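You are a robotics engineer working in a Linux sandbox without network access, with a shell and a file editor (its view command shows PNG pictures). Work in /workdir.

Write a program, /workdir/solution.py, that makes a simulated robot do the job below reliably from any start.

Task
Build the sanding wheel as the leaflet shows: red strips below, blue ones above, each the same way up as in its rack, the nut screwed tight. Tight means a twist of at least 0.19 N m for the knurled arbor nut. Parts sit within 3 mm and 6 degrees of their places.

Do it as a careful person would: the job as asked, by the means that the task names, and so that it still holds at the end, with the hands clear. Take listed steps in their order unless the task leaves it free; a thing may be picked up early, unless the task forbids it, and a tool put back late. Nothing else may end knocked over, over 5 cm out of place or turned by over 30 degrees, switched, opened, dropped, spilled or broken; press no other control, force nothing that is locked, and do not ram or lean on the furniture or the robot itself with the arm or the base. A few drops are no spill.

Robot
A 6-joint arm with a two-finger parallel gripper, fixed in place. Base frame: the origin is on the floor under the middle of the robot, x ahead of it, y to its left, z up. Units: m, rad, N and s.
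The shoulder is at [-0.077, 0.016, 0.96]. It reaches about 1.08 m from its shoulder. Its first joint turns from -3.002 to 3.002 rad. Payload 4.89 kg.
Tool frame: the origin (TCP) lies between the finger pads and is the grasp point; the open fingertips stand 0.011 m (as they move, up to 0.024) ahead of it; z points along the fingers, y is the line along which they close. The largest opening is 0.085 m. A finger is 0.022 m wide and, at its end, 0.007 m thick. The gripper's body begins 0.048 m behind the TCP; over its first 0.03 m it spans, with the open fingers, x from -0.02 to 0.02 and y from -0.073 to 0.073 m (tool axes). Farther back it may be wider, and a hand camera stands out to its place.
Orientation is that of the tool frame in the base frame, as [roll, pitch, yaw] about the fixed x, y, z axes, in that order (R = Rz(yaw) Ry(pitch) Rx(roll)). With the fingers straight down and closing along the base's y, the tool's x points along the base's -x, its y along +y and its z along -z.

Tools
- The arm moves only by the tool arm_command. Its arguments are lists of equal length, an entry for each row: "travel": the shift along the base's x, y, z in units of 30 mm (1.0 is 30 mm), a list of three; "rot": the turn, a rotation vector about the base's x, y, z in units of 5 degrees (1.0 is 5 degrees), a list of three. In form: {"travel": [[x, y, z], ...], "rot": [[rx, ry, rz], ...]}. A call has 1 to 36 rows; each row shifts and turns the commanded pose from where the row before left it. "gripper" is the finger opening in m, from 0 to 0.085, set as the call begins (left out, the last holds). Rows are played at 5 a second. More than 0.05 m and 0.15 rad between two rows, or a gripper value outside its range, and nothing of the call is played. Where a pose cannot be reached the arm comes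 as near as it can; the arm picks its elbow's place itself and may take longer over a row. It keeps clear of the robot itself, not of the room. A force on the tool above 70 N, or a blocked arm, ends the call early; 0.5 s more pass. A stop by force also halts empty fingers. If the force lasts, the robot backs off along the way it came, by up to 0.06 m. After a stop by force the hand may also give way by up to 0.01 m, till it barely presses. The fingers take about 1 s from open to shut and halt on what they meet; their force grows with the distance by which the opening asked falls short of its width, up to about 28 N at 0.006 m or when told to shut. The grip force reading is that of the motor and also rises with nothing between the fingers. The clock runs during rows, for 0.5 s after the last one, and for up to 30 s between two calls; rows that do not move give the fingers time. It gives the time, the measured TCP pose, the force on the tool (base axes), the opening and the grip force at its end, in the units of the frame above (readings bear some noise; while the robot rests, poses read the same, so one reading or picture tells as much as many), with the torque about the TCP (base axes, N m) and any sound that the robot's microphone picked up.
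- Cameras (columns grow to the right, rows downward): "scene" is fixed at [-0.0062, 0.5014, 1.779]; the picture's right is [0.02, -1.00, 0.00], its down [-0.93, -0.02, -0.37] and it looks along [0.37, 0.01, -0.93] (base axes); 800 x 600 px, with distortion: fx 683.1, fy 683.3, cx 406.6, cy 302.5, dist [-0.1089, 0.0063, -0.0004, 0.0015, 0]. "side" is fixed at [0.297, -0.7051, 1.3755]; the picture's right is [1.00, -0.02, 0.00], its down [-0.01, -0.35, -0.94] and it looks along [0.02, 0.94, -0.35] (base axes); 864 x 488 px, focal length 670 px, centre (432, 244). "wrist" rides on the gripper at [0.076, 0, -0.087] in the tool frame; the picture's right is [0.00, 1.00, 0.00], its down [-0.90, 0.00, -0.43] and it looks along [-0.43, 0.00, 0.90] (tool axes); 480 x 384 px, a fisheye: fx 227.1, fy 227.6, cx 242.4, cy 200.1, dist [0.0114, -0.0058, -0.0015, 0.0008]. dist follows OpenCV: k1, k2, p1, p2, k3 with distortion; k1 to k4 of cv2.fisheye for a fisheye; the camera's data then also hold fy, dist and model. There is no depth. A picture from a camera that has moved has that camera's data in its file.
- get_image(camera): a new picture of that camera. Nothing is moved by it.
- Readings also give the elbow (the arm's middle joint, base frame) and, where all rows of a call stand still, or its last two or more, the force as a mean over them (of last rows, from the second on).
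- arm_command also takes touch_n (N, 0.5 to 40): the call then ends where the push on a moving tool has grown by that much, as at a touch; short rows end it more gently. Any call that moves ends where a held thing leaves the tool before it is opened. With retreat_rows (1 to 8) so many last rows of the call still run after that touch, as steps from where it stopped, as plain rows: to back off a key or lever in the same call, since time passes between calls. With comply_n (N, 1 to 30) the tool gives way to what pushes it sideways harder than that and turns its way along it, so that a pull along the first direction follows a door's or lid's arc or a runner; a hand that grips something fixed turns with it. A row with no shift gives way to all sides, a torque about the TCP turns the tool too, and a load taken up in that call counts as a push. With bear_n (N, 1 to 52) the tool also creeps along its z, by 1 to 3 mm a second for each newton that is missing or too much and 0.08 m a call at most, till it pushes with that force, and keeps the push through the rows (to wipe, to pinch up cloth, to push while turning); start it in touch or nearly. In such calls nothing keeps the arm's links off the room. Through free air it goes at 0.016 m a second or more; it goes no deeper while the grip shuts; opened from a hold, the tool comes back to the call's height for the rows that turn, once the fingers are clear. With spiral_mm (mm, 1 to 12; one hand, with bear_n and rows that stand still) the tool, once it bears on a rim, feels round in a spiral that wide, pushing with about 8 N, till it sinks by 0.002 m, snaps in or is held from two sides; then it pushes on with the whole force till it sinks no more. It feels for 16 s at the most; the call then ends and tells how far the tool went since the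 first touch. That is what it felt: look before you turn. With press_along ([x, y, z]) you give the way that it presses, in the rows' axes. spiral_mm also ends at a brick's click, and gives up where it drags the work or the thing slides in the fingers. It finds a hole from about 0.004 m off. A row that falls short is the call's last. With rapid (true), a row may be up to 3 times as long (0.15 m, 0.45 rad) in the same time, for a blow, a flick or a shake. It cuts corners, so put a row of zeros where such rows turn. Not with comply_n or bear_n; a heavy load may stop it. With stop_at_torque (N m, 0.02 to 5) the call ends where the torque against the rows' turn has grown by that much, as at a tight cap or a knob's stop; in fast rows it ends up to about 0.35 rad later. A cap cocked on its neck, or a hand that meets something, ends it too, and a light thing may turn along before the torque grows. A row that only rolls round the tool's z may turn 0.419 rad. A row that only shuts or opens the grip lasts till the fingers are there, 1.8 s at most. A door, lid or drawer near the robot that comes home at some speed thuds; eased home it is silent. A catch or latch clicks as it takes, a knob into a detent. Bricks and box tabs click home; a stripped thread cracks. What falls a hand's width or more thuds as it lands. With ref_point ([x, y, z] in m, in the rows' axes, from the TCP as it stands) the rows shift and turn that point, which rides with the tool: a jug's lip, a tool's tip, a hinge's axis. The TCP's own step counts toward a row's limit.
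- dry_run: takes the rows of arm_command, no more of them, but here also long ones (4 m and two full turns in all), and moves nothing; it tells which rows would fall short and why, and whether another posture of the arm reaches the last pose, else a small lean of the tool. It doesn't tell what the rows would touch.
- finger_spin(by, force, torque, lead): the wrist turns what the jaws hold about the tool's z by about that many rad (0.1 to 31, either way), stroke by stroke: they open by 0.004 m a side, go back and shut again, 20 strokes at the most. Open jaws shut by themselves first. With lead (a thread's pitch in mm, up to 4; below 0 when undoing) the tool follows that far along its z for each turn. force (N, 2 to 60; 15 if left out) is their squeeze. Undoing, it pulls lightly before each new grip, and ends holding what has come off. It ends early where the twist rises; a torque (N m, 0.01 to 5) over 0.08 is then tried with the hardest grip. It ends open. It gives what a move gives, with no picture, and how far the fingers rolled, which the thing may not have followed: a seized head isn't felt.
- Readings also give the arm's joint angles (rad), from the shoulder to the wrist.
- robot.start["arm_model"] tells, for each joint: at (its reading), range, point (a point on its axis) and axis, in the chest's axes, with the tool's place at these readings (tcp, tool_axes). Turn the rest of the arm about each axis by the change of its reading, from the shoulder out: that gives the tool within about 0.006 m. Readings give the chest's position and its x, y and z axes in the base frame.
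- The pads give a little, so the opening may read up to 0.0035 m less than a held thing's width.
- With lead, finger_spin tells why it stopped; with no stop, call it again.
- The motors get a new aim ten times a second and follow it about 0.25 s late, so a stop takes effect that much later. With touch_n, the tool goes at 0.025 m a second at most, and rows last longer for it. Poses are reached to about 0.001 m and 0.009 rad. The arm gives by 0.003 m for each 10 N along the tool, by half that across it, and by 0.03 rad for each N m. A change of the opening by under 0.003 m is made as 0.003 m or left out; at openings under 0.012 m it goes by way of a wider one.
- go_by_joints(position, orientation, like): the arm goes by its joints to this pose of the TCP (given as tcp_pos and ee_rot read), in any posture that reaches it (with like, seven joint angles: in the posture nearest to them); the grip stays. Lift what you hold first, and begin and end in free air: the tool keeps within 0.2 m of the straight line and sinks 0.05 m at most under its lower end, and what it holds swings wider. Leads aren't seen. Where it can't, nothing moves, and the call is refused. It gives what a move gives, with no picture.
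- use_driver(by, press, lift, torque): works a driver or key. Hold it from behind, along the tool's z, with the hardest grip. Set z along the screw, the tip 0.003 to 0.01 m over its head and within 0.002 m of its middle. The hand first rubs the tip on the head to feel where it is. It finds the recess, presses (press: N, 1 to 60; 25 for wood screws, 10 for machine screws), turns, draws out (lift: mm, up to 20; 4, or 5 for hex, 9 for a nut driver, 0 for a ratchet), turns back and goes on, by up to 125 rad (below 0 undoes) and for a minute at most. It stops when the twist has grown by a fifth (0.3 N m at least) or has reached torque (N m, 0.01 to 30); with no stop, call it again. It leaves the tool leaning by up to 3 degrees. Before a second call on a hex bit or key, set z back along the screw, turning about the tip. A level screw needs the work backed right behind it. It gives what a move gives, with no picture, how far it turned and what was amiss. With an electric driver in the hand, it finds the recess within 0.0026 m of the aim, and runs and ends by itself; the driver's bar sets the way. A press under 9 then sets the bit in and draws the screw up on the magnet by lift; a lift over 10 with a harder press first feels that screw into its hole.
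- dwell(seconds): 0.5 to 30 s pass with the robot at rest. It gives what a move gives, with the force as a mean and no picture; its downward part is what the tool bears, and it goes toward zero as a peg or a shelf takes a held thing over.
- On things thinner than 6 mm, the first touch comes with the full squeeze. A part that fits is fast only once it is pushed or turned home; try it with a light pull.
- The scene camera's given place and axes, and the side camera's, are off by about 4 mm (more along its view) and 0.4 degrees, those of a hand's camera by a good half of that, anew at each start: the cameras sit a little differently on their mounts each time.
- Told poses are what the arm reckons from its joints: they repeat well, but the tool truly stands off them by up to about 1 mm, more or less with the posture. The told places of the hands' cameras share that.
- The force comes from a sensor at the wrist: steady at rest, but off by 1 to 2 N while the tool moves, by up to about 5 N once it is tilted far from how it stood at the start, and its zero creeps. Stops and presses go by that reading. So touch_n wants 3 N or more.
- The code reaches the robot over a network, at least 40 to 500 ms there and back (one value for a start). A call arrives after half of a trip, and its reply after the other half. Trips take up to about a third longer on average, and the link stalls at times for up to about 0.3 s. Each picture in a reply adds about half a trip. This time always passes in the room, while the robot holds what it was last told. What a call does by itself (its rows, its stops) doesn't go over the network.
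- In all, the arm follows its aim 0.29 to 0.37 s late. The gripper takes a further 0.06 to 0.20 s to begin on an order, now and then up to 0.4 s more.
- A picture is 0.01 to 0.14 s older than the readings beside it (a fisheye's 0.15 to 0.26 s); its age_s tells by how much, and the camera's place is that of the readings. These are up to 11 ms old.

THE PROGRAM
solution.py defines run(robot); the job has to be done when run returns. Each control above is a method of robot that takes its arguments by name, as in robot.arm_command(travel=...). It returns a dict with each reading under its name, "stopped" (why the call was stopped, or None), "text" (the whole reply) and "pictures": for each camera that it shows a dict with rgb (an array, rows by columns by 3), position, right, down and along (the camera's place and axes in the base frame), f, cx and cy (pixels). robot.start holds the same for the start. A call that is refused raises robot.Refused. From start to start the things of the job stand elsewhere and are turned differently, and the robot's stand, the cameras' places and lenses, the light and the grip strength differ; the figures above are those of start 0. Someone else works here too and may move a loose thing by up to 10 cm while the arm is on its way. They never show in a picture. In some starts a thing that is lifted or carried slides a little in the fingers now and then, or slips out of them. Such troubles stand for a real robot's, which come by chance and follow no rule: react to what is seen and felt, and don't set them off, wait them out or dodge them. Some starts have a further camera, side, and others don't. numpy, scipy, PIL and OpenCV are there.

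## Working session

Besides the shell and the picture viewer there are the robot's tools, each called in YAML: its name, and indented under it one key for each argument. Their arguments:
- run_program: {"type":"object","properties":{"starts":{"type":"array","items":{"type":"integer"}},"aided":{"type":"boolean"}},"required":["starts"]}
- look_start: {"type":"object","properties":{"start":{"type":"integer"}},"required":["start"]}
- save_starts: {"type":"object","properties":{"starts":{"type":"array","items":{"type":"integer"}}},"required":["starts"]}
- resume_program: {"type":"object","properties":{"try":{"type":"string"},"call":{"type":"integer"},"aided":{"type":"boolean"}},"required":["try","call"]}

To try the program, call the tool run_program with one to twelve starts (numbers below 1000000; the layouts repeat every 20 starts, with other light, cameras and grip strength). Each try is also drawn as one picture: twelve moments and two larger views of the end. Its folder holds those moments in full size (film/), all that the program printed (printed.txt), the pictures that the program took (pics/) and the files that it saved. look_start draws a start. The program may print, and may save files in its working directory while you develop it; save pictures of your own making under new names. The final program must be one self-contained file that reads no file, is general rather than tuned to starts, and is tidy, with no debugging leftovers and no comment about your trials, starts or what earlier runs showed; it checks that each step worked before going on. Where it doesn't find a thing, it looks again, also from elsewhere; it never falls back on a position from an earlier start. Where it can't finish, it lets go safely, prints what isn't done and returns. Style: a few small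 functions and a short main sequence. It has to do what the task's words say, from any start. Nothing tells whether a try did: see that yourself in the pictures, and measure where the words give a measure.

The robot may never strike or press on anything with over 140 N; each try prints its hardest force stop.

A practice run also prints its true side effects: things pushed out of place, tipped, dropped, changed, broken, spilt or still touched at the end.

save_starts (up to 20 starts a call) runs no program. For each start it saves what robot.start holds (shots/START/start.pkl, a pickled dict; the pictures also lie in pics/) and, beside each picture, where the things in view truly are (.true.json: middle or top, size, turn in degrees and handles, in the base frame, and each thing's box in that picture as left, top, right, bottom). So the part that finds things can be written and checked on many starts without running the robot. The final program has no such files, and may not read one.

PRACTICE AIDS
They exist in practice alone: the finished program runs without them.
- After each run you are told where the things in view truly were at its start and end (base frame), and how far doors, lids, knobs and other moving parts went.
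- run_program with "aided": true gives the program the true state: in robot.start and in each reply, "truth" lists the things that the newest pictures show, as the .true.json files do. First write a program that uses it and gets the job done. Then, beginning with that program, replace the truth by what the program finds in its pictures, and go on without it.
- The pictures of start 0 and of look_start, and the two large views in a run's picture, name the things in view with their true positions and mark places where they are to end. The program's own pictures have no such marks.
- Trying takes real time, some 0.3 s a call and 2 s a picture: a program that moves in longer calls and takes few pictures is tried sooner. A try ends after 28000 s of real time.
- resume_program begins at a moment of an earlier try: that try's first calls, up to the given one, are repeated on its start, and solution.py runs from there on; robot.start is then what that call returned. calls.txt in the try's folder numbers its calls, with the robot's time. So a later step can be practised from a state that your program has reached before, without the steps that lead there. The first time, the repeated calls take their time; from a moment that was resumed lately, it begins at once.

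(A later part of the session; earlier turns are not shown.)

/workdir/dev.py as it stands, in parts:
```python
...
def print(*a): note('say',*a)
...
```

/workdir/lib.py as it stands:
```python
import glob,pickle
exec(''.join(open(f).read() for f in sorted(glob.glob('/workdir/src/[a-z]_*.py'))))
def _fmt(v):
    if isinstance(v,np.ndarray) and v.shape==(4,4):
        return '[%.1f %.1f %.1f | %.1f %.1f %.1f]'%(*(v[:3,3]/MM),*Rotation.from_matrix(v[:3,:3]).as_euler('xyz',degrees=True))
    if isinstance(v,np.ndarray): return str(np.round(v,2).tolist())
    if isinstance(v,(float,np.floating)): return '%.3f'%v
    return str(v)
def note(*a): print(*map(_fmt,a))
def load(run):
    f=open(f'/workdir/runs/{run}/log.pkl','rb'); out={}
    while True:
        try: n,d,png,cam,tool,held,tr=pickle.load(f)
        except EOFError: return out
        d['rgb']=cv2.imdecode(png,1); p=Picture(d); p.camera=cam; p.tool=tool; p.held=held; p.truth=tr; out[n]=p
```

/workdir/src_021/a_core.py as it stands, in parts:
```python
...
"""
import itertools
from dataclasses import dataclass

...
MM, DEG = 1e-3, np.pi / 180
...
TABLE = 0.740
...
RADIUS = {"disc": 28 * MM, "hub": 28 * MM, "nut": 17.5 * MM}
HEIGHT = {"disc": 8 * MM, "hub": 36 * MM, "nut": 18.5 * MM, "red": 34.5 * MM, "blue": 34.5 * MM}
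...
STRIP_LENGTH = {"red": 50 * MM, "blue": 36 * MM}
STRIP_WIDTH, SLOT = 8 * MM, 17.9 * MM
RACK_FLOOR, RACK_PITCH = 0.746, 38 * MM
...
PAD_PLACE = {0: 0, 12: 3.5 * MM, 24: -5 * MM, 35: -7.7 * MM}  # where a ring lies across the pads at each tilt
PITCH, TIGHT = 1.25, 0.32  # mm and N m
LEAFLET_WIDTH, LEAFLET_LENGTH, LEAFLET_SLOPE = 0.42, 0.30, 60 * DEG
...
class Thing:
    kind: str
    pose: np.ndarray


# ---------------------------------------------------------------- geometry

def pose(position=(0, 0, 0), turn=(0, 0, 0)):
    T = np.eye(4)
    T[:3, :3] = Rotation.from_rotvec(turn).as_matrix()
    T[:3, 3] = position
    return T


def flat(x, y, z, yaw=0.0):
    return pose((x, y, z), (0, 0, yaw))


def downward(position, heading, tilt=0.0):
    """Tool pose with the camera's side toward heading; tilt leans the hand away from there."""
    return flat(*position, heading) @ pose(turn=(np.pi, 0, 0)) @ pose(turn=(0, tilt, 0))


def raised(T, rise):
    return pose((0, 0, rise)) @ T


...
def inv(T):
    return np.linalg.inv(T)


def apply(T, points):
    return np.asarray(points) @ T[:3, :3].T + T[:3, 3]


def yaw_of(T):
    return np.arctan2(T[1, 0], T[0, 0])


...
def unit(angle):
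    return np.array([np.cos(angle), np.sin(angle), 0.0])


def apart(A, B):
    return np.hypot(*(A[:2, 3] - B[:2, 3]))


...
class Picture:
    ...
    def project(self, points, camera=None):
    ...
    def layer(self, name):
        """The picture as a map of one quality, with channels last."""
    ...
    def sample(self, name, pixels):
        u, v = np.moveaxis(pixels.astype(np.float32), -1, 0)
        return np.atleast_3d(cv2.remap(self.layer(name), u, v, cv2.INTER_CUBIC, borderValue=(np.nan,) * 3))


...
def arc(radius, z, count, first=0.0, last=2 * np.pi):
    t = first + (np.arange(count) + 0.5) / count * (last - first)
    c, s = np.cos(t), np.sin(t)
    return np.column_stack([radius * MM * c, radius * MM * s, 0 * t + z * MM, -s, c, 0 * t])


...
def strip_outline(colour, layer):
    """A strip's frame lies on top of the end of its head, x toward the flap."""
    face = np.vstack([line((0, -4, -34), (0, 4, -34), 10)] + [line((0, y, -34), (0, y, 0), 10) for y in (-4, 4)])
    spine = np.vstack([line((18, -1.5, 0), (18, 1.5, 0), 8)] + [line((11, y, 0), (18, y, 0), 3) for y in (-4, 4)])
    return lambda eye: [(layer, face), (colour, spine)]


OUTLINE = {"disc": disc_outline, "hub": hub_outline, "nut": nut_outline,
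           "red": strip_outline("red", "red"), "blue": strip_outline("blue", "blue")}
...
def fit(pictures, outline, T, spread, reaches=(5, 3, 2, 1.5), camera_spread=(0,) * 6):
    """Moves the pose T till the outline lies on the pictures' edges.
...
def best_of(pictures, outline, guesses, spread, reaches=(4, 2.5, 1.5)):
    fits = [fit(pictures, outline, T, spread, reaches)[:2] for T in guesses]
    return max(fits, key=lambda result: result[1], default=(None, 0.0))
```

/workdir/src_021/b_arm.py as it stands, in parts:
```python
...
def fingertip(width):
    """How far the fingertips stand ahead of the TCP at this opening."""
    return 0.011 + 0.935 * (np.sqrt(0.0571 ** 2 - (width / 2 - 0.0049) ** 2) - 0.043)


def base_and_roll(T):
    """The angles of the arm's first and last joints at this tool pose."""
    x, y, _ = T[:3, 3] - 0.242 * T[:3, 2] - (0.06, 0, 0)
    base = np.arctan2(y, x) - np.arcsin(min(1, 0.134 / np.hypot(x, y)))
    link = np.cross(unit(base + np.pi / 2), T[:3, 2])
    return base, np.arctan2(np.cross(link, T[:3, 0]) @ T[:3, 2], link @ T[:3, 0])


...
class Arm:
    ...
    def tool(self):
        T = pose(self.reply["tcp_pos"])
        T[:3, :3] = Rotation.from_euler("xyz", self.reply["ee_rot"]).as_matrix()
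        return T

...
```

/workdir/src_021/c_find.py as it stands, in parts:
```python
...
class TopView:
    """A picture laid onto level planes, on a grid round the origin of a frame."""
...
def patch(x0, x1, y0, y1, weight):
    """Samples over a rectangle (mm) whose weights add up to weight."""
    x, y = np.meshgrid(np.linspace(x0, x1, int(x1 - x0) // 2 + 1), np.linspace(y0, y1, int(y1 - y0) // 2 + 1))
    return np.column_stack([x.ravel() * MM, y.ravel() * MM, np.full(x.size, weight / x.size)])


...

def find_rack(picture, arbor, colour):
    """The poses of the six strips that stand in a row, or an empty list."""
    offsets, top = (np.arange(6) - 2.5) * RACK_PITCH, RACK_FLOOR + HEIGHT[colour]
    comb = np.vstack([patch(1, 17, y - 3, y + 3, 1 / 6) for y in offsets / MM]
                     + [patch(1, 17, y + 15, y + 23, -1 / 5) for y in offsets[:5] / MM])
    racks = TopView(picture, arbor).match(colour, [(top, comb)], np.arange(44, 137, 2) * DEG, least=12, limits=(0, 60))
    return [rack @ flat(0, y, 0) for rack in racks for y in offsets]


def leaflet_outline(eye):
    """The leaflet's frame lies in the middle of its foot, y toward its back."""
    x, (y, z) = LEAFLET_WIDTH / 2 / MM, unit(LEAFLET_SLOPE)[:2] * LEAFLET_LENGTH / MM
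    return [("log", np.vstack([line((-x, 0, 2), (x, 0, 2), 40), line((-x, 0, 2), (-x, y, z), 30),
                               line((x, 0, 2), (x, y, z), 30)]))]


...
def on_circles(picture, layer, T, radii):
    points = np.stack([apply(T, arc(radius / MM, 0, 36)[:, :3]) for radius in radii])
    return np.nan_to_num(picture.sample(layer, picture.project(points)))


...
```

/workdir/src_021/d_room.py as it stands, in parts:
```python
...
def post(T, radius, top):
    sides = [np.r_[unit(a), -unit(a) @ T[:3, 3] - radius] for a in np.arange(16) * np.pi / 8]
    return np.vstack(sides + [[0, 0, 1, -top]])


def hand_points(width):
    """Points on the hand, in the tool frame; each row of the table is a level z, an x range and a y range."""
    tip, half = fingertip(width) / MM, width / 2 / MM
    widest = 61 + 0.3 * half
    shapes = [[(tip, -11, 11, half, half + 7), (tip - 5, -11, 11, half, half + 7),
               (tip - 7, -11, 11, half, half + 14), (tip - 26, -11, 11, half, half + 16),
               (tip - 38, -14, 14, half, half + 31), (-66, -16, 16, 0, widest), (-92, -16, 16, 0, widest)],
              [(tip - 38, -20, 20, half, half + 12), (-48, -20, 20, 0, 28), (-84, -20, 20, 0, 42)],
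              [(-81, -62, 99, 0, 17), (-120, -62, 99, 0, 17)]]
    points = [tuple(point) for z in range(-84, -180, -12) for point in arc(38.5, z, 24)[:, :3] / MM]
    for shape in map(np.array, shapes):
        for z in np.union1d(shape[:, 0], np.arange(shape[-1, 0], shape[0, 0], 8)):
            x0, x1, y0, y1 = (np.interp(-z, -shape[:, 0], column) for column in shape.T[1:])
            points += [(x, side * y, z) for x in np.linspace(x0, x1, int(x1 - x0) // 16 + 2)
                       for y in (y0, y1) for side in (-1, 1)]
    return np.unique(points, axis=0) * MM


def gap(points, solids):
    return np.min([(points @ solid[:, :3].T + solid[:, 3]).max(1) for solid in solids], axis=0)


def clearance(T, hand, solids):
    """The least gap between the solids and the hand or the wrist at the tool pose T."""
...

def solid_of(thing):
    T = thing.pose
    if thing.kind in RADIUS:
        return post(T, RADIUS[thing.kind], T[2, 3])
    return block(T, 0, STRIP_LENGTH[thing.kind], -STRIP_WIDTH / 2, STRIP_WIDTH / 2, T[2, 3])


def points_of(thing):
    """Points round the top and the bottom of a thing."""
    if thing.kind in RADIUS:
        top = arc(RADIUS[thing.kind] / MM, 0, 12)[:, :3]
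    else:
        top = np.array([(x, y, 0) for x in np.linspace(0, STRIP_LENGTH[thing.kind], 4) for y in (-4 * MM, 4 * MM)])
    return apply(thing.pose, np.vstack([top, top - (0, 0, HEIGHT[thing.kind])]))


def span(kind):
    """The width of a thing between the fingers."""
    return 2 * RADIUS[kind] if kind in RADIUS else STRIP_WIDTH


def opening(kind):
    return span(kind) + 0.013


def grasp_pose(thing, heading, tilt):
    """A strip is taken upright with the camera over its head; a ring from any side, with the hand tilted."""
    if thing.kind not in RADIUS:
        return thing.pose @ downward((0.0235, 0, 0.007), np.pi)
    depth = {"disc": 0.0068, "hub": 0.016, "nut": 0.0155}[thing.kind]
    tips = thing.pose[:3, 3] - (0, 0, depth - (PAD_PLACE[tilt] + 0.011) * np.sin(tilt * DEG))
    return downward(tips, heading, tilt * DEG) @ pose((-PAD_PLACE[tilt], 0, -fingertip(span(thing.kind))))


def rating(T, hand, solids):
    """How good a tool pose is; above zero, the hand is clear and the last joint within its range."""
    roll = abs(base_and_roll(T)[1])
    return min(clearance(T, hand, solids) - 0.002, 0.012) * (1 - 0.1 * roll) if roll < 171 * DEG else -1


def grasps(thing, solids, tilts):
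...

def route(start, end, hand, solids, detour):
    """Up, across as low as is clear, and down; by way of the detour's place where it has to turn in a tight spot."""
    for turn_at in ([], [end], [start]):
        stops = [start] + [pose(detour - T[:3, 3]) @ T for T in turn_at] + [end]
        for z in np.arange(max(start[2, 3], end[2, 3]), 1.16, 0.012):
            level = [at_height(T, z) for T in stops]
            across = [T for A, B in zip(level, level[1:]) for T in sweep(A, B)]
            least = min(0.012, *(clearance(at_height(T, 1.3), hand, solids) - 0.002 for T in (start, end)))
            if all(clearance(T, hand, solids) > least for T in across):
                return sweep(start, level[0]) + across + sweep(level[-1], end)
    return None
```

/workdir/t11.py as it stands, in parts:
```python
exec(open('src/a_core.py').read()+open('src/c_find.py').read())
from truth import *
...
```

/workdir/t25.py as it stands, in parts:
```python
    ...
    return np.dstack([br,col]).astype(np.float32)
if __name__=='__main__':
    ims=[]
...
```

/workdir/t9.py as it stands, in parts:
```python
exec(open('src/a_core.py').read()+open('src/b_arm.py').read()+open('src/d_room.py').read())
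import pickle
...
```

View /workdir/v/a.png

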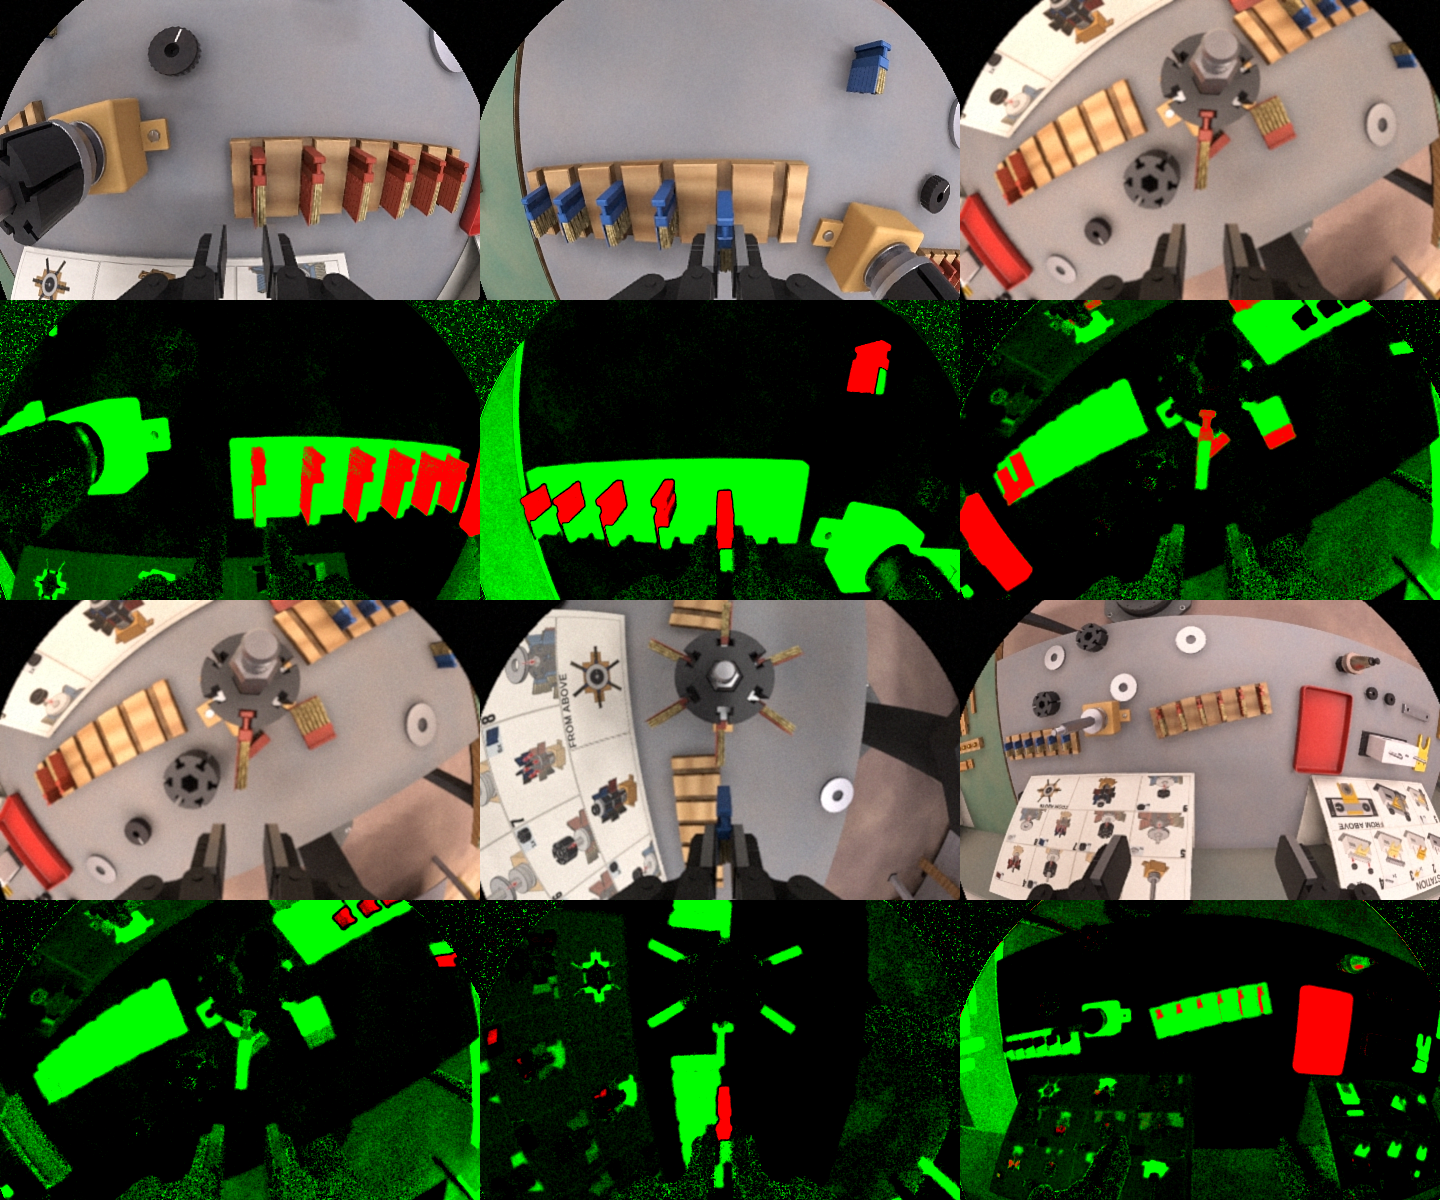

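```bash
cd /workdir && cat > t26.py <<'E'
exec(open('lib.py').read())
def tpose(t):
    k='red' if 'long' in t['name'] else 'blue'
    return k,flat(*t['centre'],t['yaw']*DEG)@flat(-STRIP_LENGTH[k]/2,0,.01725)
for run in ['020_start0','021_start1','021_start3','021_start5','021_start7','021_start10','021_start13','021_start17','021_start18']:
    try: L=load(run)
    except Exception as e: print(run,e); continue
    res={}
    for n,p in L.items():
        if not p.held or p.held[0] not in ('red','blue') or p.tool[2,3]>.83: continue
        k=p.held[0]; T=p.tool@p.held[1]
        med=np.median(p.rgb[p.rgb.mean(2)>60],axis=0)
        pts={'face':[(0,0,-10),(0,0,-20),(0,0,-28)],'top':[(2,0,0),(2,1,0),(2,-1,0)],'wood':[(5,15,-45),(5,-15,-45),(10,15,-45)],'table':[(-50,0,-60),(-50,10,-60),(-45,0,-60)]}
        for name,q in pts.items():
            c=np.median(p.sample('rgb',p.project(apply(T,np.array(q)*MM))[None])[0],axis=0)
            r,g,b=c/med*med.mean()
            v=250*(r-g-max(g-b,0))/(r+g+30) if k=='red' else 200*(b-r)/(b+r+30)
            r,g,b=c
            w=250*(r-g-max(g-b,0))/(r+g+30) if k=='red' else 200*(b-r)/(b+r+30)
            res.setdefault((k,name),[]).append((w,v))
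    print(run,med,' '.join('%s%s %d/%d'%(k[0],n,*np.median(v,axis=0)) for (k,n),v in sorted(res.items())))
E
python3 t26.py; ls runs | tail -12
```

```text
020_start0 [189. 172. 143.] bface 70/84 btable -7/6 btop 67/80 bwood -57/-41 rface 79/68 rtable 4/-8 rtop 73/62 rwood -1/-12
021_start1 [170. 169. 154.] bface 78/82 btable 1/8 btop 79/84 bwood -49/-41 rface 81/71 rtable 4/-5 rtop 80/70 rwood 3/-7
021_start3 [171. 160. 128.] bface 66/85 btable -15/8 btop 62/83 bwood -66/-43 rface 85/72 rtable 7/-5 rtop 83/71 rwood 5/-7
021_start5 [188. 181. 156.] bface 78/85 btable -3/8 btop 73/83 bwood -53/-41 rface 80/72 rtable 3/-5 rtop 78/69 rwood 0/-10
021_start7 [161. 150. 150.] bface 79/85 btable 0/7 btop 72/78 bwood -26/-18 rface 81/74 rtable 3/-4 rtop 82/74 rwood 7/-1
021_start10 [161. 156. 162.] bface 83/81 btable 4/2 btop 85/83 bwood -48/-49 rface 78/69 rtable 3/-6 rtop 78/66 rwood 3/-9
021_start13 [150. 140. 122.] bface 72/83 btable -4/5 btop 66/81 bwood -54/-41 rface 85/73 rtable 8/-4 rtop 78/65 rwood 6/-9
021_start17 [168. 151. 120.] bface 63/81 btable -16/5 btop 58/77 bwood -66/-41 rface 85/72 rtable 8/-4 rtop 71/58 rwood 5/-11
021_start18 [168. 141. 133.] rface 76/61 rtable 9/-7 rtop 84/69 rwood 9/-9
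017_start0
018_start0
019_start0
020_start0
021_start1
021_start10
021_start13
021_start17
021_start18
021_start3
021_start5
021_start7
```

```bash
cd /workdir && python3 - <<'E'
s=open('src/a_core.py').read()
s=s.replace('''STRIP_WIDTH, SLOT = 8 * MM, 17.9 * MM''','''STRIP_WIDTH, SPINE, SLOT = 8 * MM, 18 * MM, 17.9 * MM''')
s=s.replace('''def pose(position=(0, 0, 0), turn=(0, 0, 0)):
    T = np.eye(4)
    T[:3, :3] = Rotation.from_rotvec(turn).as_matrix()
    T[:3, 3] = position
    return T
''','''def pose(position=(0, 0, 0), turn=(0, 0, 0)):
    """The pose of a position and a rotation vector, or the poses of as many of each."""
    T = np.tile(np.eye(4), np.shape(position)[:-1] + (1, 1))
    T[..., :3, :3] = Rotation.from_rotvec(turn).as_matrix()
    T[..., :3, 3] = position
    return T
''')
s=s.replace('''def apply(T, points):
    return np.asarray(points) @ T[:3, :3].T + T[:3, 3]
''','''def apply(T, points):
    return np.asarray(points) @ T[:3, :3].T + T[:3, 3]
''')
open('src/a_core.py','w').write(s)
open('src/a_match.py','w').write('''

# ---------------------------------------------------------------- matching the faces of the strips

def size_of(kind):
    length, width = (2 * RADIUS[kind],) * 2 if kind in RADIUS else (STRIP_LENGTH[kind], STRIP_WIDTH)
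    return np.array([length, width, HEIGHT[kind]])


def middle_of(kind):
    return np.array([STRIP_LENGTH.get(kind, 0) / 2, 0, -HEIGHT[kind] / 2])


def skin(kind):
    """Points on a strip's faces, their normals times their areas, and whether they are coloured or bristly."""
    cells, size, faces = np.arange(1, 61)[:, None] * (0.8192, 0.6710, 0.5497) % 1 - 0.5, size_of(kind), []
    for normal in np.vstack([np.eye(3), -np.eye(3)]):
        points = np.where(normal, normal / 2, cells) * size + middle_of(kind)
        areas = np.tile(normal * size.prod() / size / len(cells), (len(cells), 1))
        faces.append((points, areas, (points[:, 0] < SPINE) | (normal[1] < 0)))
    return [np.concatenate(column) for column in zip(*faces)]


def evidence(picture, kind):
    """For each pixel, from -1 to 1: how much it looks like a strip's bristles, and like its colour."""
    colour = np.clip(picture.layer(kind) / {"red": 20, "blue": 15}[kind] - 2, -1, 1)
    yellow = picture.layer("yellow") - np.median(picture.layer("yellow")[picture.rgb.mean(2) > 60])
    return np.dstack([0.5 * np.minimum(-colour, np.clip(yellow / 12 - 1, -1, 1)), colour])


def agreement(picture, maps, kind, poses):
    """For each pose: the solid angle in which the picture shows the strip there, less that in which it does not,
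    and the most that this could be."""
    points, areas, coloured = skin(kind)
    turns = np.swapaxes(poses[:, :3, :3], 1, 2)
    points = points @ turns + poses[:, None, :3, 3]
    rays = picture.camera[:3, 3] - points
    angles = np.maximum((areas @ turns * rays).sum(2), 0) / (rays * rays).sum(2) ** 1.5
    seen = cv2.remap(maps, picture.project(points).astype(np.float32), None, cv2.INTER_LINEAR)
    return np.array([(angles * np.where(coloured, seen[..., 1], seen[..., 0])).sum(1), angles @ (0.5 + 0.5 * coloured)])


def match(views, kind, guesses, spread, count=300, rounds=8):
    """Tries poses round the guesses, ever nearer to the best ones; returns the best and how well it agrees (to 1).

    views are (picture, evidence); spread is in mm along and degrees about the strip's axes.
    """
    random, middle = np.random.default_rng(0), pose(middle_of(kind))
    poses, scale = np.array(guesses), np.multiply(spread, np.repeat([MM, DEG], 3))
    for k in range(rounds):
        steps = random.normal(size=(count, 6)) * scale * 0.65 ** k
        poses = np.vstack([poses, random.choice(poses, count) @ middle @ pose(steps[:, :3], steps[:, 3:]) @ inv(middle)])
        score, most = sum(agreement(picture, maps, kind, poses) for picture, maps in views)
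        best = np.argsort(-score)[:count // 20]
        poses, share = poses[best], score[best[0]] / (most[best[0]] + 1e-9)
    return poses[0], share
''')
E
cat > t27.py <<'E'
import time
exec(open('lib.py').read())
def tpose(t):
    k='red' if 'long' in t['name'] else 'blue'
    return k,flat(*t['centre'],t['yaw']*DEG)@flat(-STRIP_LENGTH[k]/2,0,.01725)
rng=np.random.default_rng(1)
for run in ['020_start0','021_start1','021_start3','021_start5','021_start7','021_start10','021_start13','021_start17','021_start18']:
    L=load(run); E=[]; t0=time.time()
    for n,p in L.items():
        if p.held or abs(p.tool[2,3]-.8275)>.012 or p.tool[2,2]>-.99 or not p.truth: continue
        c=[tpose(t) for t in p.truth if 'strip' in t['name'] and t['centre'][2]<.77 and t['tilt']<3]
        if not c: continue
        k,T=min(c,key=lambda c:apart(c[1]@flat(.0235,0,0),p.tool))
        if apart(T@flat(.0235,0,0),p.tool)>.025: continue
        if T[:3,0]@p.tool[:3,0]>0: T=T@flat(STRIP_LENGTH[k],0,0,np.pi)
        G=T@flat(*rng.uniform(-1,1,2)*(.015,.010),0,rng.uniform(-5,5)*DEG)
        F,sh=match([(p,evidence(p,k))],k,[G],(8,6,0,0,0,4))
        F2,seen,_=fit([p],OUTLINE[k],F,(2,2,0,0,0,3),(3,2,1.5))
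        d=inv(T)@F; d2=inv(T)@F2
        E.append([*d[:2,3]/MM,yaw_of(d)/DEG,sh,*d2[:2,3]/MM,yaw_of(d2)/DEG,seen])
    E=np.array(E); np.set_printoptions(precision=2,suppress=True,linewidth=200)
    print(run,len(E),'%.2fs'%((time.time()-t0)/len(E)),'\n  min',E.min(0),'\n  max',E.max(0))
E
python3 t27.py
```

```text
020_start0 12 0.16s 
  min [-1.78 -0.79  0.73  0.69 -1.81 -1.12  0.06  0.61] 
  max [-0.36  0.34  3.78  0.93 -0.08  0.28  1.93  1.  ]
021_start1 12 0.11s 
  min [-1.44  0.17 -0.42  0.84 -1.49  0.1  -0.94  0.64] 
  max [ 0.08  1.01  4.08  0.93 -0.27  1.22  1.5   1.  ]
021_start3 12 0.11s 
  min [-0.52  0.52 -1.03  0.62 -0.52  0.04 -0.58  0.59] 
  max [0.91 1.79 4.59 0.86 1.23 1.47 1.82 1.  ]
021_start5 13 0.11s 
  min [-0.67  0.79 -0.61  0.77 -0.66  0.73 -1.1   0.48] 
  max [0.99 2.35 3.83 0.92 0.94 2.17 1.66 1.  ]
021_start7 3 0.11s 
  min [-1.09 -0.23  0.4   0.86 -1.36 -0.78  1.18  0.8 ] 
  max [-0.84  0.68  3.72  0.87 -0.98  0.51  1.61  0.89]
021_start10 9 0.12s 
  min [-0.69  0.67  1.18  0.79 -0.86  0.48 -0.03  0.52] 
  max [0.4  1.75 3.71 0.93 0.33 2.02 2.84 0.98]
021_start13 12 0.12s 
  min [-0.06 -0.94  0.15  0.74 -0.18 -1.16 -0.15  0.7 ] 
  max [ 1.28  0.18  4.15  0.93  1.44 -0.06  2.45  1.  ]
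021_start17 12 0.13s 
  min [-1.69 -0.24  1.01  0.56 -2.29 -0.12 -0.26  0.66] 
  max [-0.28  1.16  4.5   0.95 -0.22  0.92  2.16  0.98]
021_start18 3 0.14s 
  min [ 0.14 -1.91 -0.2   0.82 -0.19 -1.48  0.4   0.68] 
  max [ 0.82 -0.57  6.04  0.85  0.02 -0.67  2.3   0.82]
```

```bash
cd /workdir && python3 - <<'E'
s=open('src/c_find.py').read()
old=s[s.index('def find_rack'):s.index('def leaflet_outline')]
new='''def find_rack(pictures, arbor, colour):
    """The poses of the six strips that stand in a row, from the picture that shows them most from above."""
    offsets, top = (np.arange(6) - 2.5) * RACK_PITCH, RACK_FLOOR + HEIGHT[colour]
    comb = np.vstack([patch(0, 18, y - 3, y + 3, 1 / 6) for y in offsets / MM]
                     + [patch(20, 34, y - 1, y + 3, -1 / 12) for y in offsets / MM]
                     + [patch(1, 17, y + 15, y + 23, -1 / 5) for y in offsets[:5] / MM])
    found = [(apart(rack, picture.camera), rack) for picture in pictures for rack in
             TopView(picture, arbor).match(colour, [(top, comb)], np.arange(44, 137, 1.5) * DEG, 12, limits=(0, 60))]
    return [min(found, key=lambda entry: entry[0])[1] @ flat(0, y, 0) for y in offsets] if found else []


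'''
s=s.replace(old,new); open('src/c_find.py','w').write(s)
E
cat > t28.py <<'E'
import time
exec(open('lib.py').read())
def tpose(t):
    k='red' if 'long' in t['name'] else 'blue'
    return k,flat(*t['centre'],t['yaw']*DEG)@flat(-STRIP_LENGTH[k]/2,0,.01725)
def arbor_of(run):
    l=[l for l in open(f'runs/{run}/notes.txt') if ' arbor ' in l][0].replace('[',' ').replace(']',' ').replace('|',' ').split()
    return flat(float(l[4])*MM,float(l[5])*MM,TABLE,float(l[9])*DEG)
for run in ['020_start0','021_start1','021_start3','021_start5','021_start7','021_start10','021_start13','021_start17','021_start18']:
    L=load(run); A=arbor_of(run); out=[]; t0=time.time()
    for k in ('red','blue'):
        R=find_rack([L[8],L[9],L[10]],A,k)
        c=[tpose(t)[1] for n in (8,9,10) for t in L[n].truth if {'red':'long','blue':'short'}[k] in t['name']]
        for F in (R[0],R[5]):
            T=min(c,key=lambda T:apart(T@flat(STRIP_LENGTH[k]/2,0,0),F@flat(STRIP_LENGTH[k]/2,0,0)))
            if T[:3,0]@F[:3,0]<0: T=T@flat(STRIP_LENGTH[k],0,0,np.pi)
            d=inv(T)@F; out.append('%s %.1f %.1f %.1f'%(k[0],*d[:2,3]/MM,yaw_of(d)/DEG))
    print(run,' | '.join(out),'%.1fs'%(time.time()-t0))
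E
python3 t28.py
```

```text
020_start0 r -0.8 -1.3 0.4 | r -2.1 -0.8 0.4 | b -2.9 -38.7 -0.6 | b 0.2 -0.1 -0.6 2.5s
021_start1 r -0.8 1.5 0.3 | r -3.2 2.0 0.3 | b -3.4 -38.9 -0.7 | b -0.8 -1.0 -0.7 2.1s
021_start3 r 0.3 -0.1 0.4 | r 0.4 0.4 0.4 | b -1.5 -37.3 -0.6 | b 1.1 0.8 -0.6 2.1s
021_start5 r 0.2 0.1 0.3 | r -0.9 0.3 0.3 | b -0.4 -37.4 0.3 | b -0.1 0.3 0.3 2.1s
021_start7 r -1.9 -0.7 -0.7 | r -0.7 -0.9 -0.7 | b -0.3 -38.3 0.3 | b -0.2 0.5 0.3 2.2s
021_start10 r -0.8 0.8 0.6 | r -1.2 1.0 0.6 | b 1.1 -37.0 1.1 | b -1.0 0.2 1.1 2.2s
021_start13 r -0.3 0.9 0.6 | r -1.6 0.7 0.6 | b 2.1 -39.5 0.6 | b -0.6 -1.5 0.6 2.3s
021_start17 r -1.4 -0.6 0.9 | r -5.2 -0.4 0.9 | b -0.4 -37.7 0.4 | b -2.4 0.5 0.4 2.3s
021_start18 r -0.1 -1.3 0.0 | r 1.0 -1.2 0.0 | b 0.8 -40.1 0.5 | b -0.8 -2.1 0.5 2.2s
```

```bash
cd /workdir && cat > t29.py <<'E'
exec(open('lib.py').read())
np.set_printoptions(precision=1,suppress=True,linewidth=220)
res={}
for run in ['020_start0','021_start1','021_start3','021_start5','021_start10','021_start13','021_start17']:
    L=load(run); first=None
    for n,p in L.items():
        if not p.held: first=None; continue
        k=p.held[0]
        if first is None: first=p.held[1]; continue
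        H=first.copy()
        if k in RADIUS:
            H[1,3]-=apply(H,middle_of(k))[1]
        T=p.tool@H
        spread=(0.8,0.8,3,0,0,5*(k=='hub'))
        F,seen=best_of([p],OUTLINE[k],[raised(T,-s*MM) for s in (0,4,8,12)],spread)
        out=[*(inv(T)@F)[:3,3]/MM,seen*10]
        if k not in RADIUS:
            F,seen,_=fit([p],strip_outline(k,'linear'),F,spread,(1.5,1.5)); out+=[*(inv(T)@F)[:3,3]/MM,seen*10]
            F,seen,_=fit([p],strip_outline(k,'linear'),T,(1,1,.4,0,0,0),(3,2,1.5,1.5)); out+=[*(inv(T)@F)[:3,3]/MM,seen*10]
        res.setdefault(k,[]).append(out)
        if abs(out[2])>2.5: print(run,n,k,np.array(out))
for k,v in res.items():
    v=np.array(v); print(k,len(v),'med',np.median(v,0),'sd',1.48*np.median(np.abs(v-np.median(v,0)),0),'min seen',v[:,3].min())
E
python3 t29.py
```

```text
020_start0 33 red [ 2.4 -0.7 -3.6  9.1  1.3 -0.7 -2.3  8.9  0.2 -0.6 -0.3  8.2]
020_start0 75 nut [ 0.5 -0.8 -5.2  9.4]
020_start0 77 nut [ 0.4 -0.7 -5.9  7.8]
020_start0 79 nut [ 0.6 -0.4 -7.5  7.6]
021_start1 60 blue [ 1.4 -0.2 -2.6  7.7  0.2 -0.3 -0.9  8.6 -0.3 -0.3 -0.1  8.9]
021_start1 64 blue [ 0.7 -0.5 -4.3  8.4 -0.  -0.4 -3.3  8.  -1.3 -0.3 -0.   8.2]
021_start3 20 blue [ 0.8  1.  -2.6  9.5 -0.3  1.  -1.2  9.8 -0.9  1.  -0.3  9.8]
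021_start3 31 red [ 0.2  1.2 -2.7  7.5 -1.   1.  -1.2  8.6 -1.5  1.  -0.2  8.9]
021_start3 39 red [ 1.6  1.1 -4.3  8.4  0.9  1.2 -3.8  8.9 -0.6  1.1 -0.2  8.2]
021_start3 40 red [ 1.7  0.9 -4.5  7.   0.9  1.1 -3.7  8.9 -0.6  1.  -0.1  8.2]
021_start3 64 blue [ 1.8  0.7 -3.8  6.8  0.3  1.  -2.   9.5 -0.6  1.  -0.3  8.4]
021_start5 40 red [ 1.1  1.  -3.   8.9  0.2  1.1 -1.7  9.8 -0.6  1.  -0.3  8.9]
021_start5 48 red [ 1.5  0.8 -4.   6.8  0.1  1.  -2.3  9.1 -1.   1.  -0.4  8.2]
021_start5 64 blue [  1.9   0.8 -10.7   7.3   1.1   1.  -10.    9.5  -0.7   1.   -0.    6.1]
021_start5 80 blue [ 1.3  1.  -5.1  7.5  0.3  1.1 -3.9  7.7 -1.3  1.   0.3  9.5]
021_start10 47 red [ 1.1 -0.  -3.4  7.7  0.1  0.2 -2.   7.7 -0.7  0.2  0.2  8.4]
021_start10 59 blue [ 1.7 -0.3 -3.   7.5  0.4  0.  -1.3  8.9 -0.2  0.1 -0.3  8.2]
021_start17 36 red [ 2.7 -1.3 -4.1  8.6  2.1 -1.3 -3.6  9.1  0.6 -1.3 -0.   6.8]
disc 20 med [ 0.3  0.1 -0.3  9.3] sd [0.8 0.6 0.5 0.2] min seen 8.11111111111111
blue 44 med [ 1.3 -0.2 -1.7  7.5  0.3 -0.1 -0.5  9.3 -0.2 -0.1  0.   9.1] sd [0.7 1.  1.1 0.8 0.8 0.9 1.  0.3 0.7 0.9 0.2 0.7] min seen 6.136363636363637
hub 15 med [ 0.2 -0.1  0.4  7.6] sd [0.6 0.5 0.4 0.4] min seen 6.0
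red 43 med [ 1.2 -0.  -1.7  8.4  0.4 -0.  -1.1  9.1 -0.1 -0.  -0.1  9.1] sd [0.6 0.8 1.  1.  0.9 1.  1.3 0.3 0.9 1.  0.2 0.7] min seen 6.590909090909091
nut 16 med [ 0.8  0.7 -0.1  7. ] sd [0.5 2.1 1.2 2. ] min seen 0.8
```

```bash
cd /workdir && cat > src/a_match.py <<'E'


# ---------------------------------------------------------------- matching the faces of the parts

def size_of(kind):
    length, width = (2 * RADIUS[kind],) * 2 if kind in RADIUS else (STRIP_LENGTH[kind], STRIP_WIDTH)
    return np.array([length, width, HEIGHT[kind]])


def middle_of(kind):
    return pose((STRIP_LENGTH.get(kind, 0) / 2, 0, -HEIGHT[kind] / 2))


def points_of(thing):
    """Points round the top and the bottom of a thing."""
    if thing.kind in RADIUS:
        top = arc(RADIUS[thing.kind] / MM, 0, 16, -np.pi / 16, 31 * np.pi / 16)[:, :3]
    else:
        top = np.array([(x, y, 0) for x in np.linspace(0, STRIP_LENGTH[thing.kind], 4) for y in (-4 * MM, 4 * MM)])
    return apply(thing.pose, np.vstack([top, top - (0, 0, HEIGHT[thing.kind])]))


def rests(kind):
    """The ways in which a part can lie on the level z = 0, the nearest to upright first."""
    turns = [(0, 0, 0), (90, 0, 0), (-90, 0, 0), (0, -90, 0), (0, 90, 0), (180, 0, 0)]
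    turns = {"disc": turns[::5], "hub": turns[::5] + turns[1:2], "nut": turns[:2]}.get(kind, turns)
    poses = [pose(turn=np.multiply(turn, DEG)) @ inv(middle_of(kind)) for turn in turns]
    return [raised(T, -points_of(Thing(kind, T))[:, 2].min()) for T in poses]


@functools.cache
def skin(kind):
    """Points on a part's faces, from its middle; their normals times their areas; which of them are not bristles."""
    cells, size = np.arange(1, 61)[:, None] * (0.8192, 0.6710, 0.5497) % 1 - 0.5, size_of(kind)
    if kind in RADIUS:
        ways = np.array([unit(2 * np.pi * share) for share in cells[:, 0]])
        faces = [(ways * np.sqrt(0.56 + 0.88 * cells[:, 1:2]) / 2 + (0, 0, side / 2), 0 * ways + (0, 0, 0.7 * side))
                 for side in (-1, 1)] + [(ways / 2 + cells * (0, 0, 1), np.pi * ways)]
    else:
        faces = [(np.where(normal, normal / 2, cells), 0 * cells + normal) for normal in np.vstack([np.eye(3), -np.eye(3)])]
    points, normals = (np.vstack(column) for column in zip(*faces))
    body = ((points[:, 0] + 0.5) * size[0] < SPINE) | (normals[:, 1] < 0) | (kind in RADIUS)
    return points * size, normals * size.prod() / size / len(cells), body


def evidence(picture, kind, table):
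    """For each pixel, from -1 to 1: how much it looks like bristles, and like the body of this kind of part."""
    yellow = picture.layer("yellow") - table["yellow"]
    if kind in RADIUS:
        shade = (picture.layer("log") - table["log"]) / (6 if kind == "disc" else -12)
        body = np.clip(np.minimum(shade - 2, 3 - np.abs(yellow) / 10), -1, 1)
    else:
        body = np.clip(picture.layer(kind) / {"red": 20, "blue": 15}[kind] - 2, -1, 1)
    return np.dstack([0.5 * np.minimum(-body, np.clip(yellow / 12 - 1, -1, 1)), body])


def agreement(picture, maps, kind, middles):
    """For each pose of the part's middle: the solid angle that looks like it less that which does not; and its whole."""
    points, areas, body = skin(kind)
    turns = np.swapaxes(middles[:, :3, :3], 1, 2)
    points = points @ turns + middles[:, None, :3, 3]
    rays = picture.camera[:3, 3] - points
    angles = np.maximum((areas @ turns * rays).sum(2), 0) / (rays * rays).sum(2) ** 1.5
    seen = cv2.remap(maps, picture.project(points).astype(np.float32), None, cv2.INTER_LINEAR)
    return np.array([(angles * np.where(body, seen[..., 1], seen[..., 0])).sum(1), angles @ (0.5 + 0.5 * body)])


def match(views, kind, guesses, spread, count=300, rounds=9):
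    """Tries poses round the guesses, ever nearer to the best ones, against views of (picture, evidence).

    spread: mm along and degrees about the base axes. Returns the pose, its agreement (up to 1) and its score.
    """
    random, middles = np.random.default_rng(0), np.array(guesses) @ middle_of(kind)
    for k in range(rounds):
        steps = random.normal(size=(count, 6)) * spread * np.repeat([MM, DEG], 3) * 0.68 ** k
        trials = random.choice(middles, count)
        trials[:, :3, :3] = Rotation.from_rotvec(steps[:, 3:]).as_matrix() @ trials[:, :3, :3]
        trials[:, :3, 3] += steps[:, :3]
        middles = np.vstack([middles, trials])
        score, whole = sum(agreement(picture, maps, kind, middles) for picture, maps in views)
        best = np.argsort(-score)[:count // 20]
        middles = middles[best]
    return middles[0] @ inv(middle_of(kind)), score[best[0]] / (whole[best[0]] + 1e-9), score[best[0]]


def how_it_lies(views, kind, point):
    """The thing that lies near the point in any way, or None; to lie plainly on the table is the likelier."""
    fits, yaws = [], np.arange(0, 360, 30) * DEG
    for rest in rests(kind):
        for odds, z, spread in ((1.1, TABLE, (10, 10, 0, 0, 0, 15)), (1, max(TABLE, point[2] - 0.01), (9, 9, 9, 20, 20, 15))):
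            T, share, score = match(views, kind, [flat(*point[:2], z, yaw) @ rest for yaw in yaws], spread)
            fits.append((odds * score, share, T))
    _, share, T = max(fits, key=lambda entry: entry[0])
    note("lies", kind, share, T, [round(1e3 * f[0]) for f in fits])  #dbg
    if kind in RADIUS and T[2, 2] < 0:
        T = T @ pose((0, 0, -HEIGHT[kind]), (np.pi, 0, 0))
    if T[2, 2] > np.cos(7 * DEG):
        T = flat(*(T @ middle_of(kind))[:3, 3], yaw_of(T)) @ inv(middle_of(kind))
    return Thing(kind, T) if share > 0.4 else None
E
python3 - <<'E'
s=open('/workdir/src/a_core.py').read()
s=s.replace('import itertools\n','import functools\nimport itertools\n')
s=s.replace('''    """The pose of a position and a rotation vector, or the poses of as many of each."""
    T = np.tile(np.eye(4), np.shape(position)[:-1] + (1, 1))
    T[..., :3, :3] = Rotation.from_rotvec(turn).as_matrix()
    T[..., :3, 3] = position
''','''    T = np.eye(4)
    T[:3, :3] = Rotation.from_rotvec(turn).as_matrix()
    T[:3, 3] = position
''')
s=s.replace('''    kind: str
    pose: np.ndarray
''','''    kind: str
    pose: np.ndarray

    @property
    def middle(self):
        return (self.pose @ middle_of(self.kind))[:3, 3]

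    @property
    def upright(self):
        return self.pose[2, 2] > np.cos(5 * DEG)
''')
open('/workdir/src/a_core.py','w').write(s)
E
cat > t30.py <<'E'
import time
exec(open('lib.py').read())
def arbor_of(run):
    l=[l for l in open(f'runs/{run}/notes.txt') if ' arbor ' in l][0].replace('[',' ').replace(']',' ').replace('|',' ').split()
    return flat(float(l[4])*MM,float(l[5])*MM,TABLE,float(l[9])*DEG)
if __name__=='__main__':
    L=load('021_start3'); A=arbor_of('021_start3')
    table={n:np.median(on_circles(L[8],n,A@flat(0,-.1,0),[.04,.06,.08])) for n in ('log','yellow')}
    print(table)
    for n in (40,41,44,45,48,49):
        print(n,[(t['centre'],t['yaw'],t['tilt']) for t in L[n].truth if 'long' in t['name'] and t['centre'][2]<.78 and t['tilt']>5])
    for t in [t for t in L[41].truth if 'long' in t['name'] and t['tilt']>5]:
        t0=time.time(); c=np.array(t['centre'])
        V=[(L[n],evidence(L[n],'red',table)) for n in (40,44,45,48,49,50)]
        th=how_it_lies(V,'red',c+(.005,-.005,0)); print(c,th and th.middle,time.time()-t0)
E
python3 t30.py
```

```text
{'log': np.float32(310.75433), 'yellow': np.float32(7.4636097)}
40 [([0.605, 0.466, 0.751], 47.0, 90), ([0.431, 0.448, 0.765], 155.0, 90), ([0.47, 0.39, 0.744], 44.0, 90)]
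41 [([0.605, 0.466, 0.751], 47.0, 90), ([0.431, 0.448, 0.765], 155.0, 90), ([0.47, 0.39, 0.744], 44.0, 90)]
44 [([0.605, 0.466, 0.751], 47.0, 90), ([0.431, 0.448, 0.765], 155.0, 90), ([0.47, 0.39, 0.744], 44.0, 90)]
45 [([0.605, 0.466, 0.751], 47.0, 90), ([0.431, 0.448, 0.765], 155.0, 90), ([0.47, 0.39, 0.744], 44.0, 90)]
48 [([0.605, 0.466, 0.751], 47.0, 90), ([0.431, 0.448, 0.765], 155.0, 90), ([0.47, 0.39, 0.744], 44.0, 90)]
49 [([0.605, 0.466, 0.751], 47.0, 90), ([0.431, 0.448, 0.765], 155.0, 90), ([0.47, 0.39, 0.744], 44.0, 90)]
lies red 0.684 [620.7 472.2 782.0 | -39.8 9.0 -138.6] [49, 95, 71, 80, 89, 95, 52, 80, 74, 87, 52, 86]
[0.605 0.466 0.751] [0.59646466 0.46551933 0.76502126] 9.457743644714355
lies red 0.505 [450.1 452.7 790.4 | -131.5 76.1 -143.5] [30, 30, -7, 24, -32, 26, 9, 26, 29, 31, 16, 25]
[0.431 0.448 0.765] [0.42870165 0.45292661 0.76884791] 9.997554063796997
lies red 0.782 [463.4 361.3 744.0 | 90.0 0.0 43.0] [21, 86, 98, 89, 5, 35, 23, 88, 30, 78, 15, 85]
[0.47  0.39  0.744] [0.46996423 0.39091753 0.744     ] 8.425501108169556
```

```bash
cd /workdir && python3 - <<'E'
s=open('src/d_room.py').read()
a=s.index('def solid_of'); b=s.index('def route(')
new='''def solid_of(thing):
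    sides = np.array([unit(yaw_of(thing.pose) + k * np.pi / 8) for k in range(16)] + [(0, 0, 1)])
    return np.column_stack([sides, -(points_of(thing) @ sides.T).max(0)])


def span(kind, T):
    """The width between the fingers of a thing with the pose T in the tool frame."""
    return 2 * RADIUS[kind] if kind in RADIUS else np.abs(T[1, :3]) @ size_of(kind)


def hand_round(kind, T):
    """The points of the hand when it is open round such a thing."""
    return hand_points(round(span(kind, T) + SLACK, 3))


def rating(T, hand, solids):
    """How good a tool pose is; above zero, the hand is clear and the last joint within its range."""
    roll = abs(base_and_roll(T)[1])
    return min(clearance(T, hand, solids) - 0.002, 0.012) * (1 - 0.1 * roll) if roll < 171 * DEG else -1


def grasp_pose(thing, heading, tilt):
    """A strip is taken upright with the camera over its head; a ring from any side, with the hand tilted."""
    if thing.kind not in RADIUS:
        return thing.pose @ downward((0.0235, 0, 0.007), np.pi)
    depth = {"disc": 0.0068, "hub": 0.016, "nut": 0.0155}[thing.kind]
    tips = thing.pose[:3, 3] - (0, 0, depth - (PAD_PLACE[tilt] + 0.011) * np.sin(tilt * DEG))
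    return downward(tips, heading, tilt * DEG) @ pose((-PAD_PLACE[tilt], 0, -fingertip(2 * RADIUS[thing.kind])))


def grasps(thing, solids, tilts):
    """The clear tool poses for taking an upright thing, the best first."""
    ways = itertools.product(np.arange(0, 360, 4) * DEG, tilts) if thing.kind in RADIUS else [(0, 0)]
    poses = [grasp_pose(thing, *way) for way in ways]
    hand = hand_round(thing.kind, inv(poses[0]) @ thing.pose)
    solids = [solid for solid in solids if gap(thing.pose[None, :3, 3], [solid])[0] < 0.35]
    ratings = [rating(T, hand, solids) for T in poses]
    return [poses[k] for k in np.argsort(ratings)[::-1] if ratings[k] > 0]


def above(level, T, kind, held):
    """Whether the hand at T, shut on the thing or open round it, keeps above a level and points down enough."""
    hand = np.vstack([hand_round(kind, held), hand_points(round(span(kind, held), 3))])
    return T[2, 2] < -0.45 and apply(T, hand)[:, 2].min() > level


def ways_down(kind, held):
    """How a thing held so can be put on the table without the hand touching it."""
    return [rest for rest in rests(kind) if above(0.0006, rest @ inv(held), kind, held)]


def rough_grasps(thing, solids):
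    """The clear tool poses for taking a fallen thing; first those that let it be put down most nearly upright."""
    kind, found = thing.kind, []
    cells = np.array(list(itertools.product(*[np.linspace(-0.5, 0.5, 9)] * 3))) * (kind not in RADIUS, kind not in RADIUS, 1)
    core = apply(middle_of(kind), np.unique(cells, axis=0) * size_of(kind))
    axes = [unit(k * np.pi / 6) for k in range(12)] if kind in RADIUS else np.vstack([np.eye(3), -np.eye(3)])
    for axis in [axis for axis in np.array(axes) @ thing.pose[:3, :3].T if abs(axis[2]) < 0.6]:
        frame = downward(thing.middle, np.arctan2(axis[1], axis[0]) + np.pi / 2) @ pose(turn=(-np.arcsin(axis[2]), 0, 0))
        tip = fingertip(span(kind, inv(frame) @ thing.pose))
        for tilt, x, z in itertools.product(range(-45, 61, 15), (0, -7, 7), np.arange(-7, 13, 1.5)):
            T = frame @ pose((x * MM, 0, -z * MM), (0, tilt * DEG, 0)) @ pose((0, 0, 0.005 - tip))
            held = inv(T) @ thing.pose
            points = apply(held, core)
            bite = np.minimum(0.011 - np.abs(points[:, 0]), tip - points[:, 2]).max()
            downs = bite > 0.003 and above(TABLE + 0.001, T, kind, held) and ways_down(kind, held)
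            room = downs and rating(T, hand_round(kind, held), solids) + 0.002
            if room > 0 if downs else False:
                up = abs(downs[0][2, 2]) if kind in RADIUS else downs[0][2, 2]
                found.append((round(up) + min(room, 0.005) + min(bite, 0.006) - 2e-5 * abs(tilt) - 1e-4 * abs(x), T))
    return [T for _, T in sorted(found, key=lambda entry: -entry[0])]


'''
s=s[:a]+new+s[b:]
s=s.replace('''def hand_points(width):''','''@functools.cache
def hand_points(width):''')
s=s.replace('''    for turn_at in ([], [end], [start]):''','''    solids = solids + [np.array([[0, 0, 1, -TABLE]])]
    for turn_at in ([], [end], [start]):''')
open('src/d_room.py','w').write(s)
s=open('src/a_core.py').read()
s=s.replace('''PITCH, TIGHT =''','''SLACK = 13 * MM  # how much wider than a part the fingers open
PITCH, TIGHT =''')
open('src/a_core.py','w').write(s)
s=open('src/a_match.py').read()
s=s.replace('def rests(kind):','@functools.cache\ndef rests(kind):')
open('src/a_match.py','w').write(s)
E
cat > t31.py <<'E'
import time
exec(open('lib.py').read())
far=[post(flat(0,-1,0),.01,.8)]
for k in ('red','blue','hub','disc'):
    for i,r in enumerate(rests(k)):
        if i==0 and k!='disc': continue
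        th=Thing(k,flat(.45,.45,TABLE,.3)@r)
        if k=='disc': th.pose=raised(th.pose@pose(turn=(.3,0,0)),.008)
        t0=time.time(); G=rough_grasps(th,far)
        if not G: print(k,i,'none'); continue
        h=inv(G[0])@th.pose; d=ways_down(k,h)
        print(k,i,len(G),'span %.1f tilt %.0f'%(span(k,h)/MM,np.degrees(np.arccos(-G[0][2,2]))),'mid in tool',np.round(apply(inv(G[0]),th.middle)/MM,1),'downs',[[j for j,q in enumerate(rests(k)) if q is x][0] for x in d],'%.1fs'%(time.time()-t0))
E
python3 t31.py
```

```text
red 1 126 span 50.0 tilt 45 mid in tool [-6.7 -0.  22.5] downs [0, 1] 0.2s
red 2 126 span 50.0 tilt 45 mid in tool [-6.7  0.  22.5] downs [0, 2] 0.2s
red 3 1344 span 8.0 tilt 30 mid in tool [-3.5  0.  13.1] downs [0, 3] 0.8s
red 4 1344 span 8.0 tilt 30 mid in tool [-3.5 -0.  13.1] downs [0, 4] 0.7s
red 5 1248 span 8.0 tilt 30 mid in tool [-2.7 -0.  14.4] downs [3, 5] 0.6s
blue 1 129 span 36.0 tilt 45 mid in tool [-6.7 -0.  24.5] downs [0, 1] 0.2s
blue 2 129 span 36.0 tilt 45 mid in tool [ 6.7  0.  24.5] downs [0, 2] 0.1s
blue 3 1296 span 8.0 tilt 30 mid in tool [-3.5  0.  13.1] downs [0, 3] 0.7s
blue 4 1296 span 8.0 tilt 30 mid in tool [-3.5 -0.  13.1] downs [0, 4] 0.7s
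blue 5 1248 span 8.0 tilt 30 mid in tool [-2.7 -0.  14.4] downs [3, 5] 0.7s
hub 1 3157 span 56.0 tilt 0 mid in tool [0.  0.  7.6] downs [1] 1.1s
hub 2 704 span 56.0 tilt 30 mid in tool [-3.5  0.   8.6] downs [1, 2] 0.3s
disc 0 132 span 56.0 tilt 17 mid in tool [-0.5  0.  16.6] downs [0] 0.2s
disc 1 132 span 56.0 tilt 17 mid in tool [-0.5 -0.  16.6] downs [1] 0.2s
```

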